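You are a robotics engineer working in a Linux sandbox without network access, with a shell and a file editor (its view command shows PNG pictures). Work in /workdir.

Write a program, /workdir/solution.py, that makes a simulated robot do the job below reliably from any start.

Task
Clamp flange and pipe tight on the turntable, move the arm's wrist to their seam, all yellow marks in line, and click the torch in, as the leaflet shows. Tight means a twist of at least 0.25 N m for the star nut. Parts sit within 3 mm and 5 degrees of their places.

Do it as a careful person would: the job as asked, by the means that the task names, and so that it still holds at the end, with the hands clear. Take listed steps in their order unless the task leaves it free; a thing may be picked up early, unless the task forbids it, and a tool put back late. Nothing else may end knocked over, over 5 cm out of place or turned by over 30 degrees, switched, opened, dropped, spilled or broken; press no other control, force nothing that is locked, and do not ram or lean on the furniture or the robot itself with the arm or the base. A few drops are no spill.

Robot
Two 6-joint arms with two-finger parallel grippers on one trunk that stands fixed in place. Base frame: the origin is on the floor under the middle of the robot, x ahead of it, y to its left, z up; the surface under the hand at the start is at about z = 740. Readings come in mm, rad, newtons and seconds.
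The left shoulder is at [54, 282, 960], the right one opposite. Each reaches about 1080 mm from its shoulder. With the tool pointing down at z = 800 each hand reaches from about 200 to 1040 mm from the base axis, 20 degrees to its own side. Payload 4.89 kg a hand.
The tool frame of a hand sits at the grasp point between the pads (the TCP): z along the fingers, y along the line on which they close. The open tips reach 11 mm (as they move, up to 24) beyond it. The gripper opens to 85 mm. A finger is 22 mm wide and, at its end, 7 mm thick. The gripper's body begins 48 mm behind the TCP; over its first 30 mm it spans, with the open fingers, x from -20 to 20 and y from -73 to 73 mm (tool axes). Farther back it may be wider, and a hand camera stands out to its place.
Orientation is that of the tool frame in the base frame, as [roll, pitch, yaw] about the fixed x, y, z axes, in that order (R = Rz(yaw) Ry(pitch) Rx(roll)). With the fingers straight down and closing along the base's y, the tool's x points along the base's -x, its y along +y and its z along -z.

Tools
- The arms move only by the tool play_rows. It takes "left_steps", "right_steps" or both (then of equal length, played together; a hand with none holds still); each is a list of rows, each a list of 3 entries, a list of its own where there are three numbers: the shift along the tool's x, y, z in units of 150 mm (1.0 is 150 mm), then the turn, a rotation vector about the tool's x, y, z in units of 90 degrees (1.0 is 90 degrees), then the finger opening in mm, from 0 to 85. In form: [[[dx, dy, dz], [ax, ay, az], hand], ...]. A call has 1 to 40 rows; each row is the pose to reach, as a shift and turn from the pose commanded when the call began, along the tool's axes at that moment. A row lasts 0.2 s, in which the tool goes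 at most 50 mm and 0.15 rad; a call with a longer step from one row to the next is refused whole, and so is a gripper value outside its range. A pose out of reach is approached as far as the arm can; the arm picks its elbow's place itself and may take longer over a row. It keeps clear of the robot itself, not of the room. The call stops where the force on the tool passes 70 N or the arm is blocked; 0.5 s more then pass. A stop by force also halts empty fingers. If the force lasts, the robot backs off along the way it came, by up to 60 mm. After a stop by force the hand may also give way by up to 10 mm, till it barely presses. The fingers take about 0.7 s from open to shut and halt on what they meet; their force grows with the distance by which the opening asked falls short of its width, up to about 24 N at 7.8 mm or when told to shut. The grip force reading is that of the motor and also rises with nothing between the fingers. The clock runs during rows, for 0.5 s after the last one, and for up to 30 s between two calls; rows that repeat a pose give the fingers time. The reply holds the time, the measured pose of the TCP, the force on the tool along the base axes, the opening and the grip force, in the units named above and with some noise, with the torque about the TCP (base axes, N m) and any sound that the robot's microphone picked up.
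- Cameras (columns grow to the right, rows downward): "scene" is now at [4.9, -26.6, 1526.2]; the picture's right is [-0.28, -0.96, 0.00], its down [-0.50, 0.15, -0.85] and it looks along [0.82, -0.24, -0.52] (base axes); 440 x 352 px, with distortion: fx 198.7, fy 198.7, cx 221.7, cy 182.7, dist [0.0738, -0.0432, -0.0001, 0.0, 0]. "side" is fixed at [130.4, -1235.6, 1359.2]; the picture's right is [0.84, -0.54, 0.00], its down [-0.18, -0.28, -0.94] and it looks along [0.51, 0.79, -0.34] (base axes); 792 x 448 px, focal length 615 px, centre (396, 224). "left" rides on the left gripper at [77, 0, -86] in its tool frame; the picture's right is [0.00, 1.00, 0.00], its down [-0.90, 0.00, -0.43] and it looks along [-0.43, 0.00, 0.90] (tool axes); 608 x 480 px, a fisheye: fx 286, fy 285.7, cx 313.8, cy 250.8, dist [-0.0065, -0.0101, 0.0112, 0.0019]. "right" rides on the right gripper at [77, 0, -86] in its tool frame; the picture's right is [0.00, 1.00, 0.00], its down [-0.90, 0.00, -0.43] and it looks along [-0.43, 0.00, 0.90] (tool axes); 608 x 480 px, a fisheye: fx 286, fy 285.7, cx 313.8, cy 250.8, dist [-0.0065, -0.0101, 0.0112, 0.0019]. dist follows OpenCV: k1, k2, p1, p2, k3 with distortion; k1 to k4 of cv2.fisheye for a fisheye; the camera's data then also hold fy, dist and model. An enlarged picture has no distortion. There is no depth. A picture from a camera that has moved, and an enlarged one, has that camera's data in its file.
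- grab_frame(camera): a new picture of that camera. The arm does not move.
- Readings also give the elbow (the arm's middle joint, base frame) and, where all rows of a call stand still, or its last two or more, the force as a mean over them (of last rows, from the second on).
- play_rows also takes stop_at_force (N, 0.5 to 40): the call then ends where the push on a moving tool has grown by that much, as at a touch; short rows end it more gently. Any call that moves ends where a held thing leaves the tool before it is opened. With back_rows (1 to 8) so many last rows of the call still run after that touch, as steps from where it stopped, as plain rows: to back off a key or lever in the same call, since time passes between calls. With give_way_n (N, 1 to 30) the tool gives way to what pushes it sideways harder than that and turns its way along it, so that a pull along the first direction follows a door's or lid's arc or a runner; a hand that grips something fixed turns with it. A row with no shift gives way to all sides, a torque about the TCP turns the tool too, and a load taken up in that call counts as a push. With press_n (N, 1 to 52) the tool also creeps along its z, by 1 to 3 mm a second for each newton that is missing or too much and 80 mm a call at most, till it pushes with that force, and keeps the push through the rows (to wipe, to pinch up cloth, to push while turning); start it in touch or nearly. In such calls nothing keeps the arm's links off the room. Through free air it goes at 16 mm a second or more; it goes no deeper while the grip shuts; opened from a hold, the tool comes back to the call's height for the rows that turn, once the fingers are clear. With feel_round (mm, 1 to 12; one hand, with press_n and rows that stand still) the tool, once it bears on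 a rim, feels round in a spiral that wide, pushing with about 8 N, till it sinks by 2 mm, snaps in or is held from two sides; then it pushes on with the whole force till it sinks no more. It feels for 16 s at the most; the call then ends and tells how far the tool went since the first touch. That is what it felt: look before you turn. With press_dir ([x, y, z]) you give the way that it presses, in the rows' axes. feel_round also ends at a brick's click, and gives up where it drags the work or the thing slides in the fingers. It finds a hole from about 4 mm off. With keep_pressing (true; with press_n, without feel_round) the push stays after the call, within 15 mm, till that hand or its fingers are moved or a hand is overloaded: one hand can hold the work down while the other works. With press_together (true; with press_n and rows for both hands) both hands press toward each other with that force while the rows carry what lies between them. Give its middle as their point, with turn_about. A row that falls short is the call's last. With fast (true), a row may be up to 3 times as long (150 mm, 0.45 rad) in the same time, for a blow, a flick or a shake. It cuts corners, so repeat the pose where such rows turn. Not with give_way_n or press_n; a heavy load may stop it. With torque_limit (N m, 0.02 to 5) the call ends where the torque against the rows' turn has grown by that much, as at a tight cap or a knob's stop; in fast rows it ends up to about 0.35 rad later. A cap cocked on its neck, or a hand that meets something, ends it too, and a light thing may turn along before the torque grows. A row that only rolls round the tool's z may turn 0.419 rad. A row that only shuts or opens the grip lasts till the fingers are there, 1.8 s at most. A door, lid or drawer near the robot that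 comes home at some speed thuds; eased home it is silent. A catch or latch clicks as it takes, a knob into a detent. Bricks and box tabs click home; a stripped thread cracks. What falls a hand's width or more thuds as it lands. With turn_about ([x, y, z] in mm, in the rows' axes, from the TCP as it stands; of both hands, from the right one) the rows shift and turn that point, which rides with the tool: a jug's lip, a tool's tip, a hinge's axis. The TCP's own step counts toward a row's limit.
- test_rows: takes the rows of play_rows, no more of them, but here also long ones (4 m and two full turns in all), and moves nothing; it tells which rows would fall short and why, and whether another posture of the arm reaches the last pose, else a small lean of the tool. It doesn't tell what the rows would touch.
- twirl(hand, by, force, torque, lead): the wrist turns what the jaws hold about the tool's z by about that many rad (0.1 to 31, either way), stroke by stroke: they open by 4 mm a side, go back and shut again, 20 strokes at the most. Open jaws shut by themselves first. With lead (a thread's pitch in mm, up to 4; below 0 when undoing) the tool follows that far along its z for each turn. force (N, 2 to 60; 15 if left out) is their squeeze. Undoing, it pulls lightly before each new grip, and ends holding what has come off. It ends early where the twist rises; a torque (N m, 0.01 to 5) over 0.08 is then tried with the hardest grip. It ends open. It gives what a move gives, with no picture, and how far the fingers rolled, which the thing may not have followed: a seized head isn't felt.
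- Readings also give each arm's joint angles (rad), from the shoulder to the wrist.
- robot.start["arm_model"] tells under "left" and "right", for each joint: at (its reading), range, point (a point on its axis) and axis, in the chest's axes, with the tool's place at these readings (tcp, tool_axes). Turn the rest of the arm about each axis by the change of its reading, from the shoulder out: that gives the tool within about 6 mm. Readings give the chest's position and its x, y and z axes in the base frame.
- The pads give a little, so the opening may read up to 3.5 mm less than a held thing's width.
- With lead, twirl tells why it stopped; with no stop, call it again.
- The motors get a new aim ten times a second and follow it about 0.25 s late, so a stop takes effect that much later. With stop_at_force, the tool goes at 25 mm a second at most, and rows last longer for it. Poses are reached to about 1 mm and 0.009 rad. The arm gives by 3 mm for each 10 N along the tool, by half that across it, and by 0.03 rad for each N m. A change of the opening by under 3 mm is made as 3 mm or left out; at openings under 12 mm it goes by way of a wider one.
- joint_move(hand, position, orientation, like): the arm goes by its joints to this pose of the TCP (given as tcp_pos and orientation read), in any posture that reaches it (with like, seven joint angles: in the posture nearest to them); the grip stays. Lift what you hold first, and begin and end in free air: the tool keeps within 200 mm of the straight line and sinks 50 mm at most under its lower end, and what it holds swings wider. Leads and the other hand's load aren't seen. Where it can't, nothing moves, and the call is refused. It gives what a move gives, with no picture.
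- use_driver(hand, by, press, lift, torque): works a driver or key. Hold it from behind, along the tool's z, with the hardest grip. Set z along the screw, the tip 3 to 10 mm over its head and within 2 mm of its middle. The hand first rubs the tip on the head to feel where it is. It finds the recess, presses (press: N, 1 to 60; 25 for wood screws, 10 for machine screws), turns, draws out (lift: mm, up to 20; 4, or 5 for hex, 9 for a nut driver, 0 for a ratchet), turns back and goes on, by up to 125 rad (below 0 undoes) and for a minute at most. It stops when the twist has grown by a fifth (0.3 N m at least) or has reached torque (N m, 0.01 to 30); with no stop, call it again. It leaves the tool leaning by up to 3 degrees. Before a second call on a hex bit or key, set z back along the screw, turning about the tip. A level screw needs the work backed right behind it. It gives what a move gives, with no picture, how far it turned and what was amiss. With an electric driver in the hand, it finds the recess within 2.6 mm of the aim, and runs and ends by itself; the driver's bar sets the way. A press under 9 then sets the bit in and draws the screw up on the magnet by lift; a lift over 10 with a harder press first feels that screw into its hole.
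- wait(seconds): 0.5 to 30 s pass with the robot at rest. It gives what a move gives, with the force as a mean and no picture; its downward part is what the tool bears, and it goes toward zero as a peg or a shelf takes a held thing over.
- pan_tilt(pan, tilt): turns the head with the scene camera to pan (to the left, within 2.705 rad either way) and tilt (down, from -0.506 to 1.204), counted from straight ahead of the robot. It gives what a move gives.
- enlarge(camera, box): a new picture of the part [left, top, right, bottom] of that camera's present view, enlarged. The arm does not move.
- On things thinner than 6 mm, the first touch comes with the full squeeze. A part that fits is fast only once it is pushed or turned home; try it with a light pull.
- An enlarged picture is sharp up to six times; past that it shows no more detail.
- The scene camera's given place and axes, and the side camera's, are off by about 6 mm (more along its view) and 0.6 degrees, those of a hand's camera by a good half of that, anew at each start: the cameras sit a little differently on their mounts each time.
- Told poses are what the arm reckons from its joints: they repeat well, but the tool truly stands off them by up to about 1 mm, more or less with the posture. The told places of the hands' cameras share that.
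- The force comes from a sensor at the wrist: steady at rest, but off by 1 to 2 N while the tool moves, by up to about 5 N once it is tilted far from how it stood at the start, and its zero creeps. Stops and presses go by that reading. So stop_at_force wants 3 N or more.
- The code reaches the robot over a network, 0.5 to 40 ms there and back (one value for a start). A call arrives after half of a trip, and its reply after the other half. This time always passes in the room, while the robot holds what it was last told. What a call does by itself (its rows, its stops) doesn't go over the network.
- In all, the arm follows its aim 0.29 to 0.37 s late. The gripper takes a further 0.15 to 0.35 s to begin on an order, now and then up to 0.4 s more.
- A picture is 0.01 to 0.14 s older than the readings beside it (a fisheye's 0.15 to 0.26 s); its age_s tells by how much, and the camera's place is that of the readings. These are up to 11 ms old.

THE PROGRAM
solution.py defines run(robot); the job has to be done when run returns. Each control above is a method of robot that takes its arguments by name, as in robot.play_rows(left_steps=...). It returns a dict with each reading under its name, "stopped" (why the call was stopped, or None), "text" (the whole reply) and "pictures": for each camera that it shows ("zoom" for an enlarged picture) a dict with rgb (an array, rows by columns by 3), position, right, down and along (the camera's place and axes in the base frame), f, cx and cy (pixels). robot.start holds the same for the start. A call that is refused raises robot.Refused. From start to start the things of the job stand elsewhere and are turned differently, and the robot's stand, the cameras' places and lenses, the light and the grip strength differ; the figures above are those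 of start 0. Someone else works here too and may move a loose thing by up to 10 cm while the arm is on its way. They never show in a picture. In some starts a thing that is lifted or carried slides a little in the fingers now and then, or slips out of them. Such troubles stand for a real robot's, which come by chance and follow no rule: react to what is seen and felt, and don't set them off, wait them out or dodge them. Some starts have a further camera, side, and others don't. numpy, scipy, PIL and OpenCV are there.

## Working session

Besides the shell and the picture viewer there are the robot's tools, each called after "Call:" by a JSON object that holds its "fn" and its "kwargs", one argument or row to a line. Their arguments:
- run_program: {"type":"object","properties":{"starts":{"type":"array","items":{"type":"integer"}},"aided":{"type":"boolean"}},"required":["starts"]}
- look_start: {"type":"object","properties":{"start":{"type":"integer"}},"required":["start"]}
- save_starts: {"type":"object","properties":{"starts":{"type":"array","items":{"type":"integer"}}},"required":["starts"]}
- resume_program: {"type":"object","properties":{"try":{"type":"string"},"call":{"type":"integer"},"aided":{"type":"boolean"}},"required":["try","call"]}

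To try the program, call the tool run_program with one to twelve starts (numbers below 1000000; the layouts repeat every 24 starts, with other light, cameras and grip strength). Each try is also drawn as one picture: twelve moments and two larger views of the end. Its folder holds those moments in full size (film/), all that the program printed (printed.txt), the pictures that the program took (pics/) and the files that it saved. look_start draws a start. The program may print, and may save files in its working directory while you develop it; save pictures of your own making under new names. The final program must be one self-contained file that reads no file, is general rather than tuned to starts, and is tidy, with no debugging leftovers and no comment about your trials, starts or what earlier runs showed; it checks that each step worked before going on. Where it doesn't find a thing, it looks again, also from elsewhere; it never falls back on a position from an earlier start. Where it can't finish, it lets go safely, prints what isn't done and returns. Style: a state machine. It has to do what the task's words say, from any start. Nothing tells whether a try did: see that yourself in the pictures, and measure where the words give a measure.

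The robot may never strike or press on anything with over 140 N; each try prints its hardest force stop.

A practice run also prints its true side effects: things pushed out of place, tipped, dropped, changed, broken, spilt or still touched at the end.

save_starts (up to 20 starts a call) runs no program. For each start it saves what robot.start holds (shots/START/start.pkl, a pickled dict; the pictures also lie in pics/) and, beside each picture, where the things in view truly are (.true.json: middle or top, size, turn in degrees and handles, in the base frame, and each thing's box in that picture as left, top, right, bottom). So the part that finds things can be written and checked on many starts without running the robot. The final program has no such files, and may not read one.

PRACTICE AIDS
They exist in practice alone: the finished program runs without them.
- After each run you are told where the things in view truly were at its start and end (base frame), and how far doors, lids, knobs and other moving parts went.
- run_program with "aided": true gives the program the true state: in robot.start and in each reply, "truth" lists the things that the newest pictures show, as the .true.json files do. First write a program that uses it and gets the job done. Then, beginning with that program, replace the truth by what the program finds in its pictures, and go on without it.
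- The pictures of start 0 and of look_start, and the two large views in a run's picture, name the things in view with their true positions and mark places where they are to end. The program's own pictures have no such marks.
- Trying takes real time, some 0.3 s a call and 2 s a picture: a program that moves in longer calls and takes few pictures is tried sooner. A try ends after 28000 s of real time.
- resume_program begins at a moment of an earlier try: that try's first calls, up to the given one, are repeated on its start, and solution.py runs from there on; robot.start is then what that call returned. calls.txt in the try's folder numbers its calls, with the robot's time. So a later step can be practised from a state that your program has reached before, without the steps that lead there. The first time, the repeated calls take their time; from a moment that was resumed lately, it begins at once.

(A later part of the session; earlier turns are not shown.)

```bash
cd /workdir; ls -la . src dev my | head -120; cat src/a_geometry.py
```

```text
.:
total 52
drwxr-xr-x  9 agent agent 4096 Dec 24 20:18 .
drwxr-xr-x 22 root  root  4096 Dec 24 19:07 ..
drwxr-xr-x  2 agent agent 4096 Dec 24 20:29 dev
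-rw-r--r--  1 agent agent  577 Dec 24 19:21 lst.py
-rw-r--r--  1 agent agent  534 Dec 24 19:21 mont.py
drwxr-xr-x  2 agent agent 4096 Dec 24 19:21 my
drwxr-xr-x  2 agent agent 4096 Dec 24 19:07 pics
drwxr-xr-x 13 agent agent 4096 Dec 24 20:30 runs
drwxr-xr-x 22 agent agent 4096 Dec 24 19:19 shots
-rw-r--r--  1 agent agent 6302 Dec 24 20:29 solution.py
drwxr-xr-x  2 agent agent 4096 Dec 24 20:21 src
drwxr-xr-x  3 agent agent 4096 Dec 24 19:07 start0

dev:
total 132
drwxr-xr-x 2 agent agent 4096 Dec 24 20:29 .
drwxr-xr-x 9 agent agent 4096 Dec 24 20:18 ..
-rw-r--r-- 1 agent agent 2278 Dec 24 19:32 ba.py
-rw-r--r-- 1 agent agent 2397 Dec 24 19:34 ba2.py
-rw-r--r-- 1 agent agent 5261 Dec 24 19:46 core0.py
-rw-r--r-- 1 agent agent 1324 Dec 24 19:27 e1.py
-rw-r--r-- 1 agent agent 1355 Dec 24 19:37 e2.py
-rw-r--r-- 1 agent agent 2225 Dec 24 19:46 e3.py
-rw-r--r-- 1 agent agent 1643 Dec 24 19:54 e4.py
-rw-r--r-- 1 agent agent 1345 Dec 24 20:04 e5.py
-rw-r--r-- 1 agent agent 1041 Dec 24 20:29 e6.py
-rw-r--r-- 1 agent agent 4642 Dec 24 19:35 fit0.py
-rw-r--r-- 1 agent agent 4231 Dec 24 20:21 lib.py
-rw-r--r-- 1 agent agent 4271 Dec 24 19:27 lib0.py
-rw-r--r-- 1 agent agent  647 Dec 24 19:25 m.py
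-rw-r--r-- 1 agent agent 1763 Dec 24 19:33 ortho.py
-rw-r--r-- 1 agent agent  812 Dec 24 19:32 t1.py
-rw-r--r-- 1 agent agent  958 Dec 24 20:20 t10.py
-rw-r--r-- 1 agent agent 2036 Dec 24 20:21 t11.py
-rw-r--r-- 1 agent agent 1372 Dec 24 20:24 t12.py
-rw-r--r-- 1 agent agent  444 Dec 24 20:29 t13.py
-rw-r--r-- 1 agent agent  405 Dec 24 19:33 t2.py
-rw-r--r-- 1 agent agent 2007 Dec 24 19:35 t3.py
-rw-r--r-- 1 agent agent  360 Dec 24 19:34 t4.py
-rw-r--r-- 1 agent agent 1272 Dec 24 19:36 t5.py
-rw-r--r-- 1 agent agent 1061 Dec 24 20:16 t6.py
-rw-r--r-- 1 agent agent  304 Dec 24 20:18 t7.py
-rw-r--r-- 1 agent agent 1017 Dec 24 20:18 t8.py
-rw-r--r-- 1 agent agent 2568 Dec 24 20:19 t9.py

my:
total 4896
drwxr-xr-x 2 agent agent    4096 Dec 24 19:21 .
drwxr-xr-x 9 agent agent    4096 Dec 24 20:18 ..
-rw-r--r-- 1 agent agent 1591061 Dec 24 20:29 a.png
-rw-r--r-- 1 agent agent 2236087 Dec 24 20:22 b.png
-rw-r--r-- 1 agent agent 1174897 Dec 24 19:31 c.png

src:
total 36
drwxr-xr-x 2 agent agent 4096 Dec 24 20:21 .
drwxr-xr-x 9 agent agent 4096 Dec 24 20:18 ..
-rw-r--r-- 1 agent agent 8837 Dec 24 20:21 a_geometry.py
-rw-r--r-- 1 agent agent 6564 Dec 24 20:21 b_models.py
-rw-r--r-- 1 agent agent 6396 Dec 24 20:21 c_vision.py
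"""Sets up the pipe-weld trainer as its leaflet shows.

The mandrel, flange, pipe, washer and star nut go onto the turntable's stud, the nut is
tightened, the wrist, forearm and upper arm are turned to their yellow marks, and the torch is
clicked into the wrist. Things are found by fitting their outlines to the pictures of the hand
cameras. Lengths are in mm, angles in degrees, and "height" counts from the bench top.
"""
import functools
import itertools
from dataclasses import dataclass

import cv2
import numpy as np
from scipy.spatial.transform import Rotation

X, Y, Z = np.eye(3)
BENCH = 740.0


# ---------------------------------------------------------------------------- geometry

def length(v):
    return np.linalg.norm(v, axis=-1)


def unit(v):
    v = np.asarray(v, float)
    return v / (length(v)[..., None] + 1e-12)


def spin(vector):
    """The rotation matrix of a rotation vector in degrees."""
    return cv2.Rodrigues(np.radians(np.asarray(vector, float)))[0]


def turn(axis, angle):
    return spin(unit(axis) * angle)


def angle_between(a, b):
    return np.degrees(np.arccos(np.clip(unit(a) @ unit(b), -1, 1)))


def swing(a, b):
    """The rotation vector that takes direction a to direction b by the shortest way."""
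    return unit(np.cross(a, b)) * angle_between(a, b)


def on_bench(point, height=0.0):
    return np.array([point[0], point[1], BENCH + height])


class Pose:
    def __init__(self, p=(0, 0, 0), R=np.eye(3)):
        self.p, self.R = np.asarray(p, float), R
        self.x, self.y, self.z = R.T

    def __matmul__(self, other):
        return Pose(self.at(other.p), self.R @ other.R)

    def at(self, local):
        return self.p + np.asarray(local, float) @ self.R.T

    def local(self, points):
        return (points - self.p) @ self.R

    def inverse(self):
        return Pose(-self.p @ self.R, self.R.T)

    def shifted(self, shift):
        return Pose(self.p + shift, self.R)

    def turned(self, vector, about):
        R = spin(vector)
        return Pose(about + R @ (self.p - about), R @ self.R)


# ---------------------------------------------------------------------------- shapes
# A body is a list of (shape, pose). Each shape answers in its own frame.

def ring(radius, height, count, lobes=0.0):
    """Points and tangents round a circle, or round a six-lobed star with notches that deep."""
    angle = (np.arange(count + 1)[:, None] + [0, 0.01]) * 2 * np.pi / count
    r = radius - lobes * (1 - np.abs(np.cos(3 * angle)))
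    points = np.stack([r * np.cos(angle), r * np.sin(angle), np.full_like(r, height)], -1)[:-1]
    return points[:, 0], unit(points[:, 1] - points[:, 0])


class Lathe:
    """A solid of revolution about z, given by (height, radius) pairs from the bottom up."""

    def __init__(self, colour, profile, bores=(), lobes=0.0):
        self.colour = colour
        bottom, top = profile[0][0], profile[-1][0]
        spans = [(*a, *b) for a, b in zip(profile, profile[1:]) if b[0] > a[0]]
        self.walls = [s for s in spans if s[2] - s[0] >= 4 and not lobes]
        self.cores = [(h0, h1, min(r0, r1) - lobes) for h0, r0, h1, r1 in spans]
        self.hulls = np.array([(h0, h1, max(r0, r1)) for h0, r0, h1, r1 in spans])
        self.middle = Z * (bottom + top) / 2
        self.extent = np.hypot((top - bottom) / 2, self.hulls[:, 2].max())
        path = np.array([(bottom, 0), *profile, (top, 0)], float)
        circles = [b for a, b, c in zip(path, path[1:], path[2:]) if angle_between(b - a, c - b) > 35]
        circles += [(h, r) for r in bores for h in (bottom, top)]
        self.rims = [ring(r, h, int(np.clip(3 * r, 16, 72)), lobes) for h, r in circles if r > 2]
        skin = []
        for h0, r0, h1, r1 in spans:
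            count = round((h1 - h0) / 7)
            for t in (np.arange(count) + 0.5) / max(count, 1):
                points = ring(r0 + t * (r1 - r0) - lobes / 2, h0 + t * (h1 - h0), 12)[0]
                skin.append((points, unit(points * [1, 1, 0])))
        inner = max(bores, default=0)
        faces = [(bottom, inner, profile[0][1]), (top, profile[-1][1], inner)]
        faces += [(a[0], a[1], b[1]) for a, b in zip(profile, profile[1:]) if a[0] == b[0]]
        for h, below, above in faces:
            if abs(below - above) > 3:
                skin.append((ring((below + above) / 2, h, 12)[0], np.tile(Z * np.sign(below - above), (12, 1))))
        self.skin = [np.vstack(column) for column in zip(*skin)]

    def edges(self, eye):
        lines = list(self.rims)
        azimuth, distance = np.arctan2(eye[1], eye[0]), np.hypot(eye[0], eye[1]) + 1e-9
        for h0, r0, h1, r1 in self.walls:
            cosine = (r0 + (r1 - r0) * (eye[2] - h0) / (h1 - h0)) / distance
            if abs(cosine) < 0.97:
                t = np.linspace(0.1, 0.9, int(np.clip((h1 - h0) / 2, 3, 20)))[:, None]
                for a in azimuth + np.arccos(cosine) * np.array([1, -1]):
                    out = np.array([np.cos(a), np.sin(a), 0])
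                    along = (r1 - r0) * out + (h1 - h0) * Z
                    lines.append((r0 * out + h0 * Z + t * along, np.tile(unit(along), (len(t), 1))))
        return [np.vstack(column) for column in zip(*lines)]

    def hides(self, points, eye):
        ray = eye - points + 1e-9
        a, b = (ray[:, :2] ** 2).sum(1), (ray[:, :2] * points[:, :2]).sum(1)
        c = (points[:, :2] ** 2).sum(1)
        hidden = np.zeros(len(points), bool)
        for h0, h1, r in self.cores:
            root = np.sqrt(np.maximum(b * b - a * (c - (r - 0.25) ** 2), 0))
            ends = (np.array([[h0 + 0.25], [h1 - 0.25]]) - points[:, 2]) / ray[:, 2]
            enter = np.maximum(np.maximum((-b - root) / a, ends.min(0)), 0)
            hidden |= enter < np.minimum(np.minimum((-b + root) / a, ends.max(0)), 1)
        return hidden

    def distance(self, points):
        h0, h1, r = self.hulls.T[:, :, None]
        side = np.hypot(points[:, 0], points[:, 1]) - r
        end = np.maximum(h0 - points[:, 2], points[:, 2] - h1)
        outside = np.hypot(np.maximum(side, 0), np.maximum(end, 0))
        return (outside + np.minimum(np.maximum(side, end), 0)).min(0)

    def cloud(self):
        return np.vstack([ring(r, h, 12)[0] for h0, h1, r in self.hulls
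                          for h in np.linspace(h0, h1, 2 + int((h1 - h0) / 12))])


class Block:
    """A box between two corners. Only the rim of its top counts as an outline, and only if asked."""

    def __init__(self, colour, xs, ys, zs, outlined=False):
        self.colour, self.outlined = colour, outlined
        self.low, self.high = np.sort(np.array([xs, ys, zs], float)).T
        self.middle, self.extent = (self.low + self.high) / 2, length(self.high - self.low) / 2
        top = np.array([self.low + (self.high - self.low) * [u, v, 1]
                        for u in (0.1, 0.3, 0.7, 0.9) for v in (0.1, 0.3, 0.7, 0.9)])
        self.skin = [top, np.tile(Z, (len(top), 1))]

    def edges(self, eye):
        corners = self.low + (self.high - self.low) * np.array([[0, 0, 1], [1, 0, 1], [1, 1, 1], [0, 1, 1]])
        t = np.linspace(0.05, 0.95, 30 if self.outlined else 0)[:, None]
        lines = [(a + t * (b - a), np.tile(unit(b - a), (len(t), 1)))
                 for a, b in zip(corners, np.roll(corners, 1, 0))]
        return [np.vstack(column) for column in zip(*lines)]

    def hides(self, points, eye):
        ends = (np.array([self.low + 0.25, self.high - 0.25])[:, None] - points) / (eye - points + 1e-9)
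        return np.maximum(ends.min(0).max(1), 0) < np.minimum(ends.max(0).min(1), 1)

    def distance(self, points):
        beyond = np.maximum(self.low - points, points - self.high)
        return length(np.maximum(beyond, 0)) + np.minimum(beyond.max(1), 0)

    def cloud(self):
        counts = 2 + ((self.high - self.low) / 13).astype(int)
        grid = np.array(list(itertools.product(*map(range, counts)))) / (counts - 1)
        return self.low + grid[((grid == 0) | (grid == 1)).any(1)] * (self.high - self.low)


def placed(shapes, pose=Pose()):
    return [(shape, pose) for shape in shapes]


def cloud(body):
    return np.vstack([pose.at(shape.cloud()) for shape, pose in body])


def hidden(points, eye, body):
    result = np.zeros(len(points), bool)
    if len(points):
        for shape, pose in body:
            result |= shape.hides(pose.local(points), pose.local(eye))
    return result


def clearance(points, body, enough=30.0):
    """The least distance from the points to the body, up to a distance that is enough."""
    middle = (points.min(0) + points.max(0)) / 2
    extent = length(points - middle).max()
    least = enough
    for shape, pose in body:
        if shape.distance(pose.local(middle)[None])[0] - extent < least:
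            least = min(least, shape.distance(pose.local(points)).min())
    return least
```

```bash
cd /workdir; cat src/b_models.py; cat src/c_vision.py
```

```text
# ---------------------------------------------------------------------------- the hand

CAMERA = Pose([76.7, 0, -86], np.array([[0, 1, 0], [-0.9026, 0, -0.4305], [-0.4305, 0, 0.9026]]).T)
HOUSING = [Block(None, (-28, 28), (-50, 50), (-100, -80)),
           Block(None, (66, 102), (-14, 14), (-128, -88)),
           Block(None, (-57, -25), (-20, 20), (-128, -83)),
           Lathe(None, [(-300, 60), (-190, 60), (-190, 42), (-100, 42)])]


def tip_reach(opening):
    """How far the finger tips stand beyond the TCP."""
    return np.interp(opening, [0, 15, 27, 40, 58, 70, 85], [24.4, 24.7, 24, 22.7, 19.7, 16.5, 11.2])


@functools.lru_cache(maxsize=None)
def fingers(opening):
    tip, half = tip_reach(opening), opening / 2
    shapes = [Block(None, (-21, 21), (-63 - opening / 8, 63 + opening / 8), (-90, -47))]
    for side in (1, -1):
        shapes += [Block(None, (-11, 11), (side * half, side * (half + 8)), (tip - 18, tip)),
                   Block(None, (-11, 11), (side * half, side * (half + 13)), (tip - 38, tip - 18)),
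                   Block(None, (-20, 20), (side * (half + 1), side * min(half + 34, 73)), (-48, tip - 38))]
    return shapes


@functools.lru_cache(maxsize=None)
def hand_cloud(opening):
    return cloud(placed(fingers(opening) + HOUSING))


# ---------------------------------------------------------------------------- the loose things

@dataclass(frozen=True, eq=False)
class Thing:
    """A loose thing. Its z axis points up when it is in place; the torch's points to its tail."""
    name: str
    shapes: list
    width: float            # across the place where it is gripped
    grip: float             # how far along its axis the finger tips (the torch: the pads) go
    seat: float = 0.0       # its height on the turntable
    guide: float = 0.0      # the height of the top of what it slides onto


STUD_TOP = 160.5
MANDREL = Thing("mandrel", [Lathe("copper", [(0, 24), (8, 24), (8, 13.35), (34, 13.35), (36, 11.35)], [5.25])],
                width=26.7, grip=25, seat=67, guide=STUD_TOP)
FLANGE = Thing("flange", [Lathe("steel", [(0, 29), (11.6, 29), (12, 28.6)], [13.65])],
               width=58, grip=2, seat=75, guide=103)
PIPE = Thing("pipe", [Lathe("iron", [(0, 16.85), (50, 16.85)], [13.65])],
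             width=33.7, grip=24, seat=87, guide=103)
WASHER = Thing("washer", [Lathe("brass", [(0, 20), (10, 20)], [5.25])],
               width=40, grip=2, seat=137, guide=STUD_TOP)
NUT = Thing("star nut", [Lathe("red", [(15, 21), (27.7, 21), (30, 18.4)], lobes=3.5),
                         Lathe("red", [(0, 10.9), (15, 10.9)], [5])],
            width=39.5, grip=5, seat=147, guide=STUD_TOP)
TORCH = Thing("torch", [Lathe("copper", [(-115, 0.6), (-100, 2.5), (-100, 6.1), (-86, 8.95), (-56, 8.95)]),
                        Lathe("steel", [(-56, 7.05), (-40, 7.05), (-40, 8), (-34, 11), (0, 11), (0, 15.95), (7.1, 15.95)]),
                        Lathe("black", [(7.1, 13.45), (62, 13.45), (70, 10.2)]),
                        Lathe("brass", [(70, 6.8), (76, 6.8)])],
              width=26.9, grip=26)
PARTS = [MANDREL, FLANGE, PIPE, WASHER, NUT]


# ---------------------------------------------------------------------------- the rig

PLATE = Block("plate", (-170, 45), (-50, 285), (0, 8), outlined=True)
COLUMN = Lathe(None, [(8, 34), (21, 34), (21, 18), (180.5, 18), (180.5, 35.5), (187.3, 35.5)])
DRIVE = [Block("green", (-50, 50), (-50, 50), (8, 54)), Block(None, (50, 125), (-21, 21), (8, 52))]
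TURNTABLE = Lathe(None, [(58.5, 44.8), (67, 44.8), (67, 4.85), (STUD_TOP - 1, 4.85), (STUD_TOP, 4)])
HUB = Lathe("teal", [(188, 22), (215, 22)])
UPPER_LINK = Block("teal", (0, 120), (-14, 14), (191, 213))
ELBOW = [Lathe("teal", [(148, 20.5), (180.5, 20.5)]), Lathe(None, [(180.5, 35.5), (187.3, 35.5)]),
         Block("teal", (0, 60), (-11, 11), (150, 172))]
WRIST_DIAL = [Lathe(None, [(-40.5, 18), (-32, 18)]), Lathe("teal", [(-32, 18), (-22, 18)])]
SOCKET = Lathe("teal", [(-15, 18), (15, 18)], [12.6])
HANDLE_STEM = Lathe(None, [(18, 3.5), (36, 3.5)])
UPPER_KNOB = Lathe("red", [(215, 8), (224, 11), (249.3, 11), (252.3, 8)])
FORE_KNOB = Lathe("red", [(172, 8), (181, 11), (207, 11), (210, 8)])
WRIST_KNOB = Lathe("red", [(36, 6.5), (37.5, 8), (68.5, 8), (70, 6.5)])
STAND = [Lathe("iron", [(4, 18), (122, 18)], [12.8]), Block("plate", (-30, 30), (-30, 30), (0, 4), outlined=True),
         Block(None, (-12, 12), (-52, 52), (0, 7))]
BENCH_TOP = np.array([[-345, -480], [390, 780]])      # its corners, from the rig's column


@dataclass(frozen=True, eq=False)
class Joint:
    name: str
    index: int
    goal: float             # where its yellow marks are in line
    knob: Lathe
    width: float
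    grip: float             # how far along the knob's axis it is gripped


WRIST = Joint("wrist", 2, 45, WRIST_KNOB, width=16, grip=54)
FOREARM = Joint("forearm", 1, 90, FORE_KNOB, width=22, grip=192)
UPPER_ARM = Joint("upper arm", 0, 0, UPPER_KNOB, width=22, grip=230)
JOINTS = [UPPER_ARM, FOREARM, WRIST]
DETENTS = [range(-15, 106, 15), range(15, 121, 15), range(0, 61, 15)]


class Rig:
    """The turntable and the teaching arm, with the origin on the bench under the column."""

    def __init__(self, base, angles):
        self.base, self.angles = base, np.array(angles, float)
        self.stud = base @ Pose([-100, 210, 0])
        self.upper = base @ Pose(R=turn(Z, 90 + angles[0]))
        self.fore = self.upper @ Pose([120, 0, 0], turn(Z, angles[1]))
        self.socket = self.fore @ Pose([100, 0, 161], turn(X, -angles[2]))
        self.knobs = [self.upper @ Pose([120, 0, 0]), self.fore @ Pose([48.2, 0, 0]),
                      self.socket @ Pose(R=turn(X, -90))]
        self.hinges = [(base.p, base.z), (self.fore.p, base.z), (self.socket.p, -self.socket.x)]

    def changed(self, shift=np.zeros(3), yaw=0.0, bends=np.zeros(3)):
        return Rig(Pose(self.base.p + shift, turn(Z, yaw) @ self.base.R), self.angles + bends)

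    def bent(self, joint, angle):
        return self.changed(bends=np.eye(3)[joint.index] * (angle - self.angles[joint.index]))

    def fixed(self):
        return placed([PLATE, COLUMN], self.base) + placed([TURNTABLE, *DRIVE], self.stud)

    def arm(self):
        return (placed([HUB, UPPER_LINK], self.upper) + placed([HUB, *ELBOW], self.fore)
                + placed(WRIST_DIAL, self.socket @ Pose(R=turn(Y, 90)))
                + [(SOCKET, self.socket), (HANDLE_STEM, self.knobs[2])]
                + [(joint.knob, pose) for joint, pose in zip(JOINTS, self.knobs)])

    def body(self):
        return self.fixed() + self.arm()


# ---------------------------------------------------------------------------- pictures

class View:
    """A picture of a hand camera, with the camera's pose and the fingers that stand in its way."""

    def __init__(self, picture, tool, opening, mount, white):
        self.lens, self.tool, self.white = picture, tool, white
        self.rgb = np.asarray(picture["rgb"], np.float32)
        self.smooth = cv2.GaussianBlur(self.rgb, (0, 0), 1.0)
        self.size = np.array(self.rgb.shape[1::-1])
        self.told = Pose(tool.at(CAMERA.p), np.array([picture[k] for k in ("right", "down", "along")]).T)
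        self.fingers = placed(fingers(round(opening)), tool)
        self.calibrate(mount)

    def calibrate(self, mount):
        self.camera = self.told @ Pose(mount[:3], spin(mount[3:]))

    def pixels(self, points):
        return project(self.lens, self.camera.local(points))

    def scale(self, point):
        """Pixels to the mm at that point."""
        return self.lens["f"] / length(point - self.camera.p)

    def shows(self, points, blockers, margin=3):
        pixels = self.pixels(points)
        inside = ((pixels > margin) & (pixels < self.size - 1 - margin)).all(1)
        inside &= unit(self.camera.local(points))[:, 2] > 0.55
        inside[inside] = ~hidden(points[inside], self.camera.p, list(blockers) + self.fingers)
        return inside

    def outline(self, body, blockers=()):
        """The body's visible edges: the points on each shape, and all their pixels and normals."""
        edges = [shape.edges(pose.local(self.camera.p)) for shape, pose in body]
        points = np.vstack([pose.at(e[0]) for (_, pose), e in zip(body, edges)])
        tangents = np.vstack([e[1] @ pose.R.T for (_, pose), e in zip(body, edges)])
        seen = self.shows(points, body + list(blockers))
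        pixels = self.pixels(points[seen])
        along = unit(self.pixels(points[seen] + 0.05 * tangents[seen]) - pixels)
        picks = np.split(seen, np.cumsum([len(e[0]) for e in edges])[:-1])
        return [e[0][pick] for e, pick in zip(edges, picks)], pixels, along[:, ::-1] * [-1, 1]

    def surface(self, body, blockers=()):
        """Pixels on the body's visible faces, by their colour."""
        faces = {}
        for shape, pose in body:
            points, normals = pose.at(shape.skin[0]), shape.skin[1] @ pose.R.T
            points = points[(unit(self.camera.p - points) * normals).sum(1) > 0.4]
            points = points[self.shows(points, body + list(blockers))]
            if len(points) and shape.colour:
                faces.setdefault(shape.colour, []).append(self.pixels(points))
        return {colour: np.vstack(pixels) for colour, pixels in faces.items()}

    def snap(self, pixels, normals, width):
        """How far along each normal the nearest clear edge lies, and how much to trust it."""
        steps = np.arange(-width - 1, width + 1.01, 0.5)
        along = normals[:, ::-1] * [1, -1]
        strip = 0
        for side in (-2, 0, 2):
            at = (pixels[:, None] + steps[:, None] * normals[:, None] + side * along[:, None]).astype(np.float32)
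            strip = strip + cv2.remap(self.smooth, at[..., 0], at[..., 1], cv2.INTER_CUBIC,
                                      borderMode=cv2.BORDER_REPLICATE) / 3
        slope = length(strip[:, 2:] - strip[:, :-2])
        before, here, after, steps = slope[:, :-2], slope[:, 1:-1], slope[:, 2:], steps[2:-2]
        merit = np.minimum(here, 25) * np.exp(-0.5 * (steps / (0.6 * width)) ** 2)
        merit *= (here >= before) & (here > after) & (here > 3)
        best = np.arange(len(pixels)), merit.argmax(1)
        bend = np.minimum(before[best] - 2 * here[best] + after[best], -1e-6)
        offset = steps[best[1]] + np.clip(0.25 * (before[best] - after[best]) / bend, -0.5, 0.5)
        return offset, np.minimum(here[best] / 12, 1) * (merit[best] > 0)

    def support(self, body, blockers=()):
        """The share of the body's visible outline that lies on an edge in the picture."""
        _, pixels, normals = self.outline(body, blockers)
        if len(pixels) < 20:
            return 0.0
        offset, trust = self.snap(pixels, normals, 4)
        slack = 0.7 + 0.25 * self.scale(body[0][1].p)
        return float(np.mean((np.abs(offset) < slack) * np.minimum(2 * trust, 1)))


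def project(lens, points):
    """The pixels of points that are given in the camera's frame."""
    across, depth = points[:, :2], points[:, 2]
    if lens.get("model") == "fisheye":
        angle = np.arctan2(length(across), depth)
        radius = angle * np.polyval([*lens["dist"][::-1], 1], angle ** 2)
        across = unit(across) * radius[:, None]
    else:
        across = across / np.maximum(depth, 1)[:, None]
    return across * [lens["f"], lens.get("fy", lens["f"])] + [lens["cx"], lens["cy"]]


def fit(views, build, spread, widths, blockers=()):
    """The parameters at which build(parameters, view) gives a body that lies on the views' edges.

    The parameters start at zero and are expected to stay within about their spread. The widths
    are the search widths for edges, in pixels, from round to round.
    """
    spread = np.asarray(spread, float)
    x = np.zeros(len(spread))
    for width in widths:
        rows, gaps, trusts = [], [], []
        for view in views:
            points, pixels, normals = view.outline(build(x, view), blockers)
            if not len(pixels):
                continue
            columns = []
            for step in np.eye(len(x)) * 0.02:
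                moved = np.vstack([pose.at(p) for (_, pose), p in zip(build(x + step, view), points)])
                columns.append(((view.pixels(moved) - pixels) * normals).sum(1) / 0.02)
            gap, trust = view.snap(pixels, normals, width)
            rows.append(np.array(columns).T), gaps.append(gap), trusts.append(trust)
        if not rows:
            break
        slopes, gap, trust = np.vstack(rows), np.concatenate(gaps), np.concatenate(trusts)
        prior = (max(width / 2, 2) / spread) ** 2
        change = np.zeros(len(x))
        for softness in np.geomspace(width, max(width / 6, 0.5), 6):
            weight = trust ** 2 / (1 + ((gap - slopes @ change) / softness) ** 2)
            weighted = slopes.T * weight
            change = np.linalg.solve(weighted @ slopes + np.diag(prior), weighted @ gap - prior * x)
        x += change
    return x
```

```bash
cd /workdir; cat dev/lib.py; cat dev/core0.py
```

```text
import sys,glob,pickle,json,os
from PIL import Image
exec(''.join(open(f).read() for f in sorted(glob.glob('/workdir/src/[a-z]_*.py'))))
np.set_printoptions(precision=2,suppress=True,linewidth=200)
M0=np.array([-1.77,-.41,.45,.12,.048,-.03])
def load(f,opening=85,mount=M0):
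    p=pickle.load(open(f,'rb')); return View(p,Pose(*p['tool']),p.get('opening',opening),p.get('mount',mount),p.get('white',np.ones(3)))
def start_view(s,side):
    st=pickle.load(open(f'/workdir/shots/{s}/start.pkl','rb'))
    return View(st['pictures'][side],Pose(st[side+'_tcp_pos'],Rotation.from_euler('xyz',st[side+'_orientation']).as_matrix()),85,np.zeros(6),np.ones(3))
def truth(s):
    th={}
    for f in glob.glob(f'/workdir/shots/{s}/pics/*.true.json'):
        for t in json.load(open(f))['things']: th[t['name']]=t
    return th
def draw(v,body,blockers=(),s=1,text=None):
    im=cv2.resize(v.rgb.astype(np.uint8),None,fx=s,fy=s,interpolation=cv2.INTER_CUBIC)
    _,px,n=v.outline(body,blockers)
    if len(px):
        off,tr=v.snap(px,n,4)
        for u,o,t in zip((px+.5)*s-.5,off,tr): cv2.circle(im,(int(u[0]*8),int(u[1]*8)),8,(0,255,0) if abs(o)<1.3 and t>0 else (255,0,255),-1,cv2.LINE_AA,3)
    if text: cv2.putText(im,text,(4,14),0,.45,(255,255,0),1)
    return im
def grid(ims,name,nc=3,s=1):
    ims=[cv2.resize(i,None,fx=s,fy=s,interpolation=cv2.INTER_AREA) for i in ims]
    w=max(i.shape[1] for i in ims);h=max(i.shape[0] for i in ims)
    M=np.zeros((h*((len(ims)+nc-1)//nc),w*nc,3),np.uint8)
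    for k,i in enumerate(ims): M[(k//nc)*h:(k//nc)*h+i.shape[0],(k%nc)*w:(k%nc)*w+i.shape[1]]=i
    Image.fromarray(M).save(name)
def ortho(v,o,u,w,ur,vr,sc=5,step=10):
    o,u,w=map(lambda a:np.array(a,float),(o,u,w))
    U,V=np.meshgrid(np.arange(ur[0],ur[1],1/sc),np.arange(vr[1],vr[0],-1/sc)); P=o+U[...,None]*u+V[...,None]*w
    uv=v.pixels(P.reshape(-1,3)).reshape(*U.shape,2).astype(np.float32)
    im=cv2.remap(v.rgb.astype(np.uint8),uv[...,0],uv[...,1],cv2.INTER_CUBIC); ov=im.copy()
    A=np.arange(np.ceil(ur[0]/step)*step,ur[1],step); B=np.arange(np.ceil(vr[0]/step)*step,vr[1],step)
    for a in A: x=int(round((a-ur[0])*sc)); cv2.line(ov,(x,0),(x,im.shape[0]),(255,0,255),1)
    for a in B: y=int(round((vr[1]-a)*sc)); cv2.line(ov,(0,y),(im.shape[1],y),(255,0,255),1)
    im=cv2.addWeighted(im,.7,ov,.3,0)
    for a in A: cv2.putText(im,'%d'%a,(int(round((a-ur[0])*sc))+1,10),0,.33,(0,255,255),1)
    for a in B: cv2.putText(im,'%d'%a,(0,int(round((vr[1]-a)*sc))-2),0,.33,(0,255,255),1)
    return im
def shape_fit(views,model,P,free,widths=(10,6,4,3,3),verbose=True):
    """slow generic fit where shapes may change: model(P,view)->body"""
    from scipy.optimize import least_squares
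    P=dict(P)
    for w in widths:
        obs=[]
        for v in views:
            b=model(P,v); _,px,n=v.outline(b); off,tr=v.snap(px,n,w); obs.append((px+off[:,None]*n,n,tr,px))
        x0=np.array([P[k] for k in free],float); J=[];g=[];T=[]
        for v,(q,n,tr,px) in zip(views,obs):
            cols=[]
            for k in free:
                Q=dict(P); Q[k]+=.01; b=model(Q,v)
                pts=np.vstack([pose.at(s.edges(pose.local(v.camera.p))[0]) for s,pose in b]); u=v.pixels(pts)
                from scipy.spatial import cKDTree
                d,i=cKDTree(u).query(px); cols.append(np.where(d<.3,((u[i]-px)*n).sum(1)/.01,0))
            J.append(np.array(cols).T); g.append(((q-px)*n).sum(1)); T.append(tr)
        J,g,T=np.vstack(J),np.concatenate(g),np.concatenate(T); ch=np.zeros(len(free))
        for s in np.geomspace(w,max(w/6,.5),6):
            W=J.T*(T**2/(1+((g-J@ch)/s)**2)); ch=np.linalg.solve(W@J+np.eye(len(free))*.5,W@g)
        P.update(zip(free,x0+ch))
    if verbose: print({k:round(float(P[k]),2) for k in free},[round(v.support(model(P,v)),2) for v in views])
    return P
NAMES={'copper mandrel':MANDREL,'steel flange':FLANGE,'pipe stub':PIPE,'brass clamp washer':WASHER,'star nut':NUT,'teaching torch':TORCH}
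def true_pose(t):
    if t['name']=='teaching torch':
        R=turn(Z,t['yaw']+90)@turn(Y,90); return Pose(np.array(t['centre'])+R[:,2]*19.5,R)
    return Pose(on_bench(t['centre']),turn(Z,t['yaw']))
def true_rig(th): return Rig(Pose(on_bench(th['upper arm']['pivot'])),[90,45,0])
import numpy as np, time, pickle, cv2
from PIL import Image
from scipy.spatial.transform import Rotation
np.set_printoptions(precision=1,suppress=True,linewidth=200)
X,Y,Z=np.eye(3)
DOWN=np.diag([-1.,1,-1])
CAM_AXES=np.array([[0,1,0],[-.9026,0,-.4305],[-.4305,0,.9026]]).T
CAM_AT=np.array([76.7,0,-86.])
def unit(v): v=np.asarray(v,float); return v/np.linalg.norm(v,axis=-1,keepdims=True)
def turn(axis,deg): return Rotation.from_rotvec(unit(axis)*np.radians(deg)).as_matrix()
def tip(w): return np.interp(w,[0,15,27,40,58,70,85],[24.4,24.7,24,22.7,19.7,16.5,11.2])
def project(p,P):
    P=np.atleast_2d(np.array(P,float))-p['position']
    x,y,z=P@p['right'],P@p['down'],P@p['along']
    if p.get('model')=='fisheye':
        r=np.hypot(x,y)+1e-9; th=np.arctan2(r,z); k=p['dist']
        td=th*(1+k[0]*th**2+k[1]*th**4+k[2]*th**6+k[3]*th**8)
        return np.c_[p['cx']+p['f']*td*x/r,p['cy']+p['fy']*td*y/r]
    return np.c_[p['cx']+p['f']*x/z,p['cy']+p['f']*y/z]
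class Hand:
    def __init__(s,robot,side):
        s.robot,s.side=robot,side; s.read(robot.start); s.aim=(s.p,s.R); s.grip=min(85,s.opening) if s.gf<3 else 0
        s.lens=dict(model='fisheye',f=286.,fy=285.7,cx=313.8,cy=250.8,dist=[-0.0065,-0.0101,0.0112,0.0019])
    def read(s,r):
        s.r=r; h=s.side
        s.p=np.array(r[h+'_tcp_pos'],float); s.R=Rotation.from_euler('xyz',r[h+'_orientation']).as_matrix()
        s.opening=r[h+'_opening']; s.gf=r[h+'_grip_force']; s.F=np.array(r.get(h+'_mean force',r[h+'_wrist_force'])); s.T=np.array(r[h+'_wrist_torque'])
        return r
    def log(s,tag):
        r=s.r; extra=[l for l in r['text'].split('\n') if not l.startswith(('left','right_','right joints','chest','head','time_s'))]
        print(f"{r['time_s']:6.1f} {s.side[0]} {tag}",s.p,np.degrees(Rotation.from_matrix(s.R@DOWN).as_rotvec()),'F',s.F,'T',np.round(s.T,2).tolist(),'op',s.opening,s.gf,' '.join(extra)[:260])
    def play(s,way,grip=None,step=40,swing=.13,hold=0,**kw):
        if grip is not None: s.grip=grip
        poses=[]; p0,R0=s.aim
        for p,R in way:
            p=p0 if p is None else np.array(p,float); R=R0 if R is None else R
            rv=Rotation.from_matrix(R0.T@R).as_rotvec(); n=max(1,int(np.ceil(max(np.linalg.norm(p-p0)/step,np.linalg.norm(rv)/swing))))
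            poses+=[(p0+(p-p0)*k/n,R0@Rotation.from_rotvec(rv*k/n).as_matrix()) for k in range(1,n+1)]; p0,R0=p,R
        poses+=[poses[-1]]*hold
        for i in range(0,len(poses),40):
            p0,R0=s.aim; part=poses[i:i+40]
            rows=[[(R0.T@(p-p0)/150).tolist(),(Rotation.from_matrix(R0.T@R).as_rotvec()/(np.pi/2)).tolist(),float(s.grip)] for p,R in part]
            r=s.read(s.robot.play_rows(**{s.side+'_steps':rows},**kw))
            p,R=part[-1]; err=s.p-p; d=p-p0
            if r['stopped'] or 'press_n' in kw or 'give_way_n' in kw or np.linalg.norm(err)>2.5: s.aim=(s.p,s.R)
            else:
                steps=[q[0]-o[0] for o,q in zip([(p0,R0)]+part,part) if np.linalg.norm(q[0]-o[0])>.5]
                if steps and np.allclose(R,R0,atol=.006):
                    d=unit(steps[-1]); s.aim=(p+err-d*(err@d),s.R)
                else: s.aim=(p,R)
            if r['stopped']: break
        s.log('move'); return r
    def move(s,p=None,R=None,**kw): return s.play([(p,R)],**kw)
    def by(s,d,**kw): return s.move(s.aim[0]+np.array(d,float),**kw)
    def wait(s,t=.5): s.read(s.robot.wait(seconds=t)); s.log('wait')
    def call(s,name,**kw):
        s.read(getattr(s.robot,name)(hand=s.side,**kw)); s.aim=(s.p,s.R); s.log(name); return s.r
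    def save(s,name,p):
        p=dict(p); p['tool']=(s.p,s.R); Image.fromarray(p['rgb']).save(name+'.png'); pickle.dump(p,open(name+'.pkl','wb'))
    def grab(s,name=None):
        r=s.robot.grab_frame(camera=s.side)
        if name: s.save(name,r['pictures'][s.side])
        return {t['name']:t for t in r.get('truth',[])}
    def zoom(s,target,half,name):
        A=s.R@CAM_AXES; c=dict(s.lens,position=s.p+s.R@CAM_AT,right=A[:,0],down=A[:,1],along=A[:,2])
        u=project(c,target)[0]; w=max(51,286*half/np.linalg.norm(np.array(target)-c['position'])); u=np.clip(u,[w,w],[608-w,480-w])
        r=s.robot.enlarge(camera=s.side,box=[int(u[0]-w),int(u[1]-w),int(u[0]+w),int(u[1]+w)]); s.save(name,r['pictures']['zoom'])
        return {t['name']:t for t in r.get('truth',[])}
def side_zoom(robot,target,half,name):
    c=SIDE[0] if SIDE else robot.grab_frame(camera='side')['pictures']['side']; SIDE[:]=[c]
    u=project(c,target)[0]; w=max(38,c['f']*half/np.linalg.norm(np.array(target)-c['position']))
    r=robot.enlarge(camera='side',box=[int(u[0]-w*1.77),int(u[1]-w),int(u[0]+w*1.77),int(u[1]+w)]); Image.fromarray(r['pictures']['zoom']['rgb']).save(name+'.png')
    return {t['name']:t for t in r.get('truth',[])}
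SIDE=[]

def stretch(side,p,R):
    sg=1 if side=='right' else -1
    v=np.array(p)-242*R[:,2]-[60,-420*sg,960]; az=np.arctan2(v[1],v[0])-np.arcsin(sg*133.5/np.hypot(*v[:2]))
    n=np.array([-np.sin(az),np.cos(az),0]); a5=unit(np.cross(R[:,2],n))
    return np.linalg.norm(v-99.7*a5-sg*133.5*n), np.degrees(np.arctan2(a5@R[:,1],-a5@R[:,0]))
def outward(side,p,tilt):
    sg=1 if side=='right' else -1
    az=np.degrees(np.arctan2(p[1]+420*sg,p[0]-60))
    return turn(Z,az)@turn(Y,-tilt)@DOWN
```

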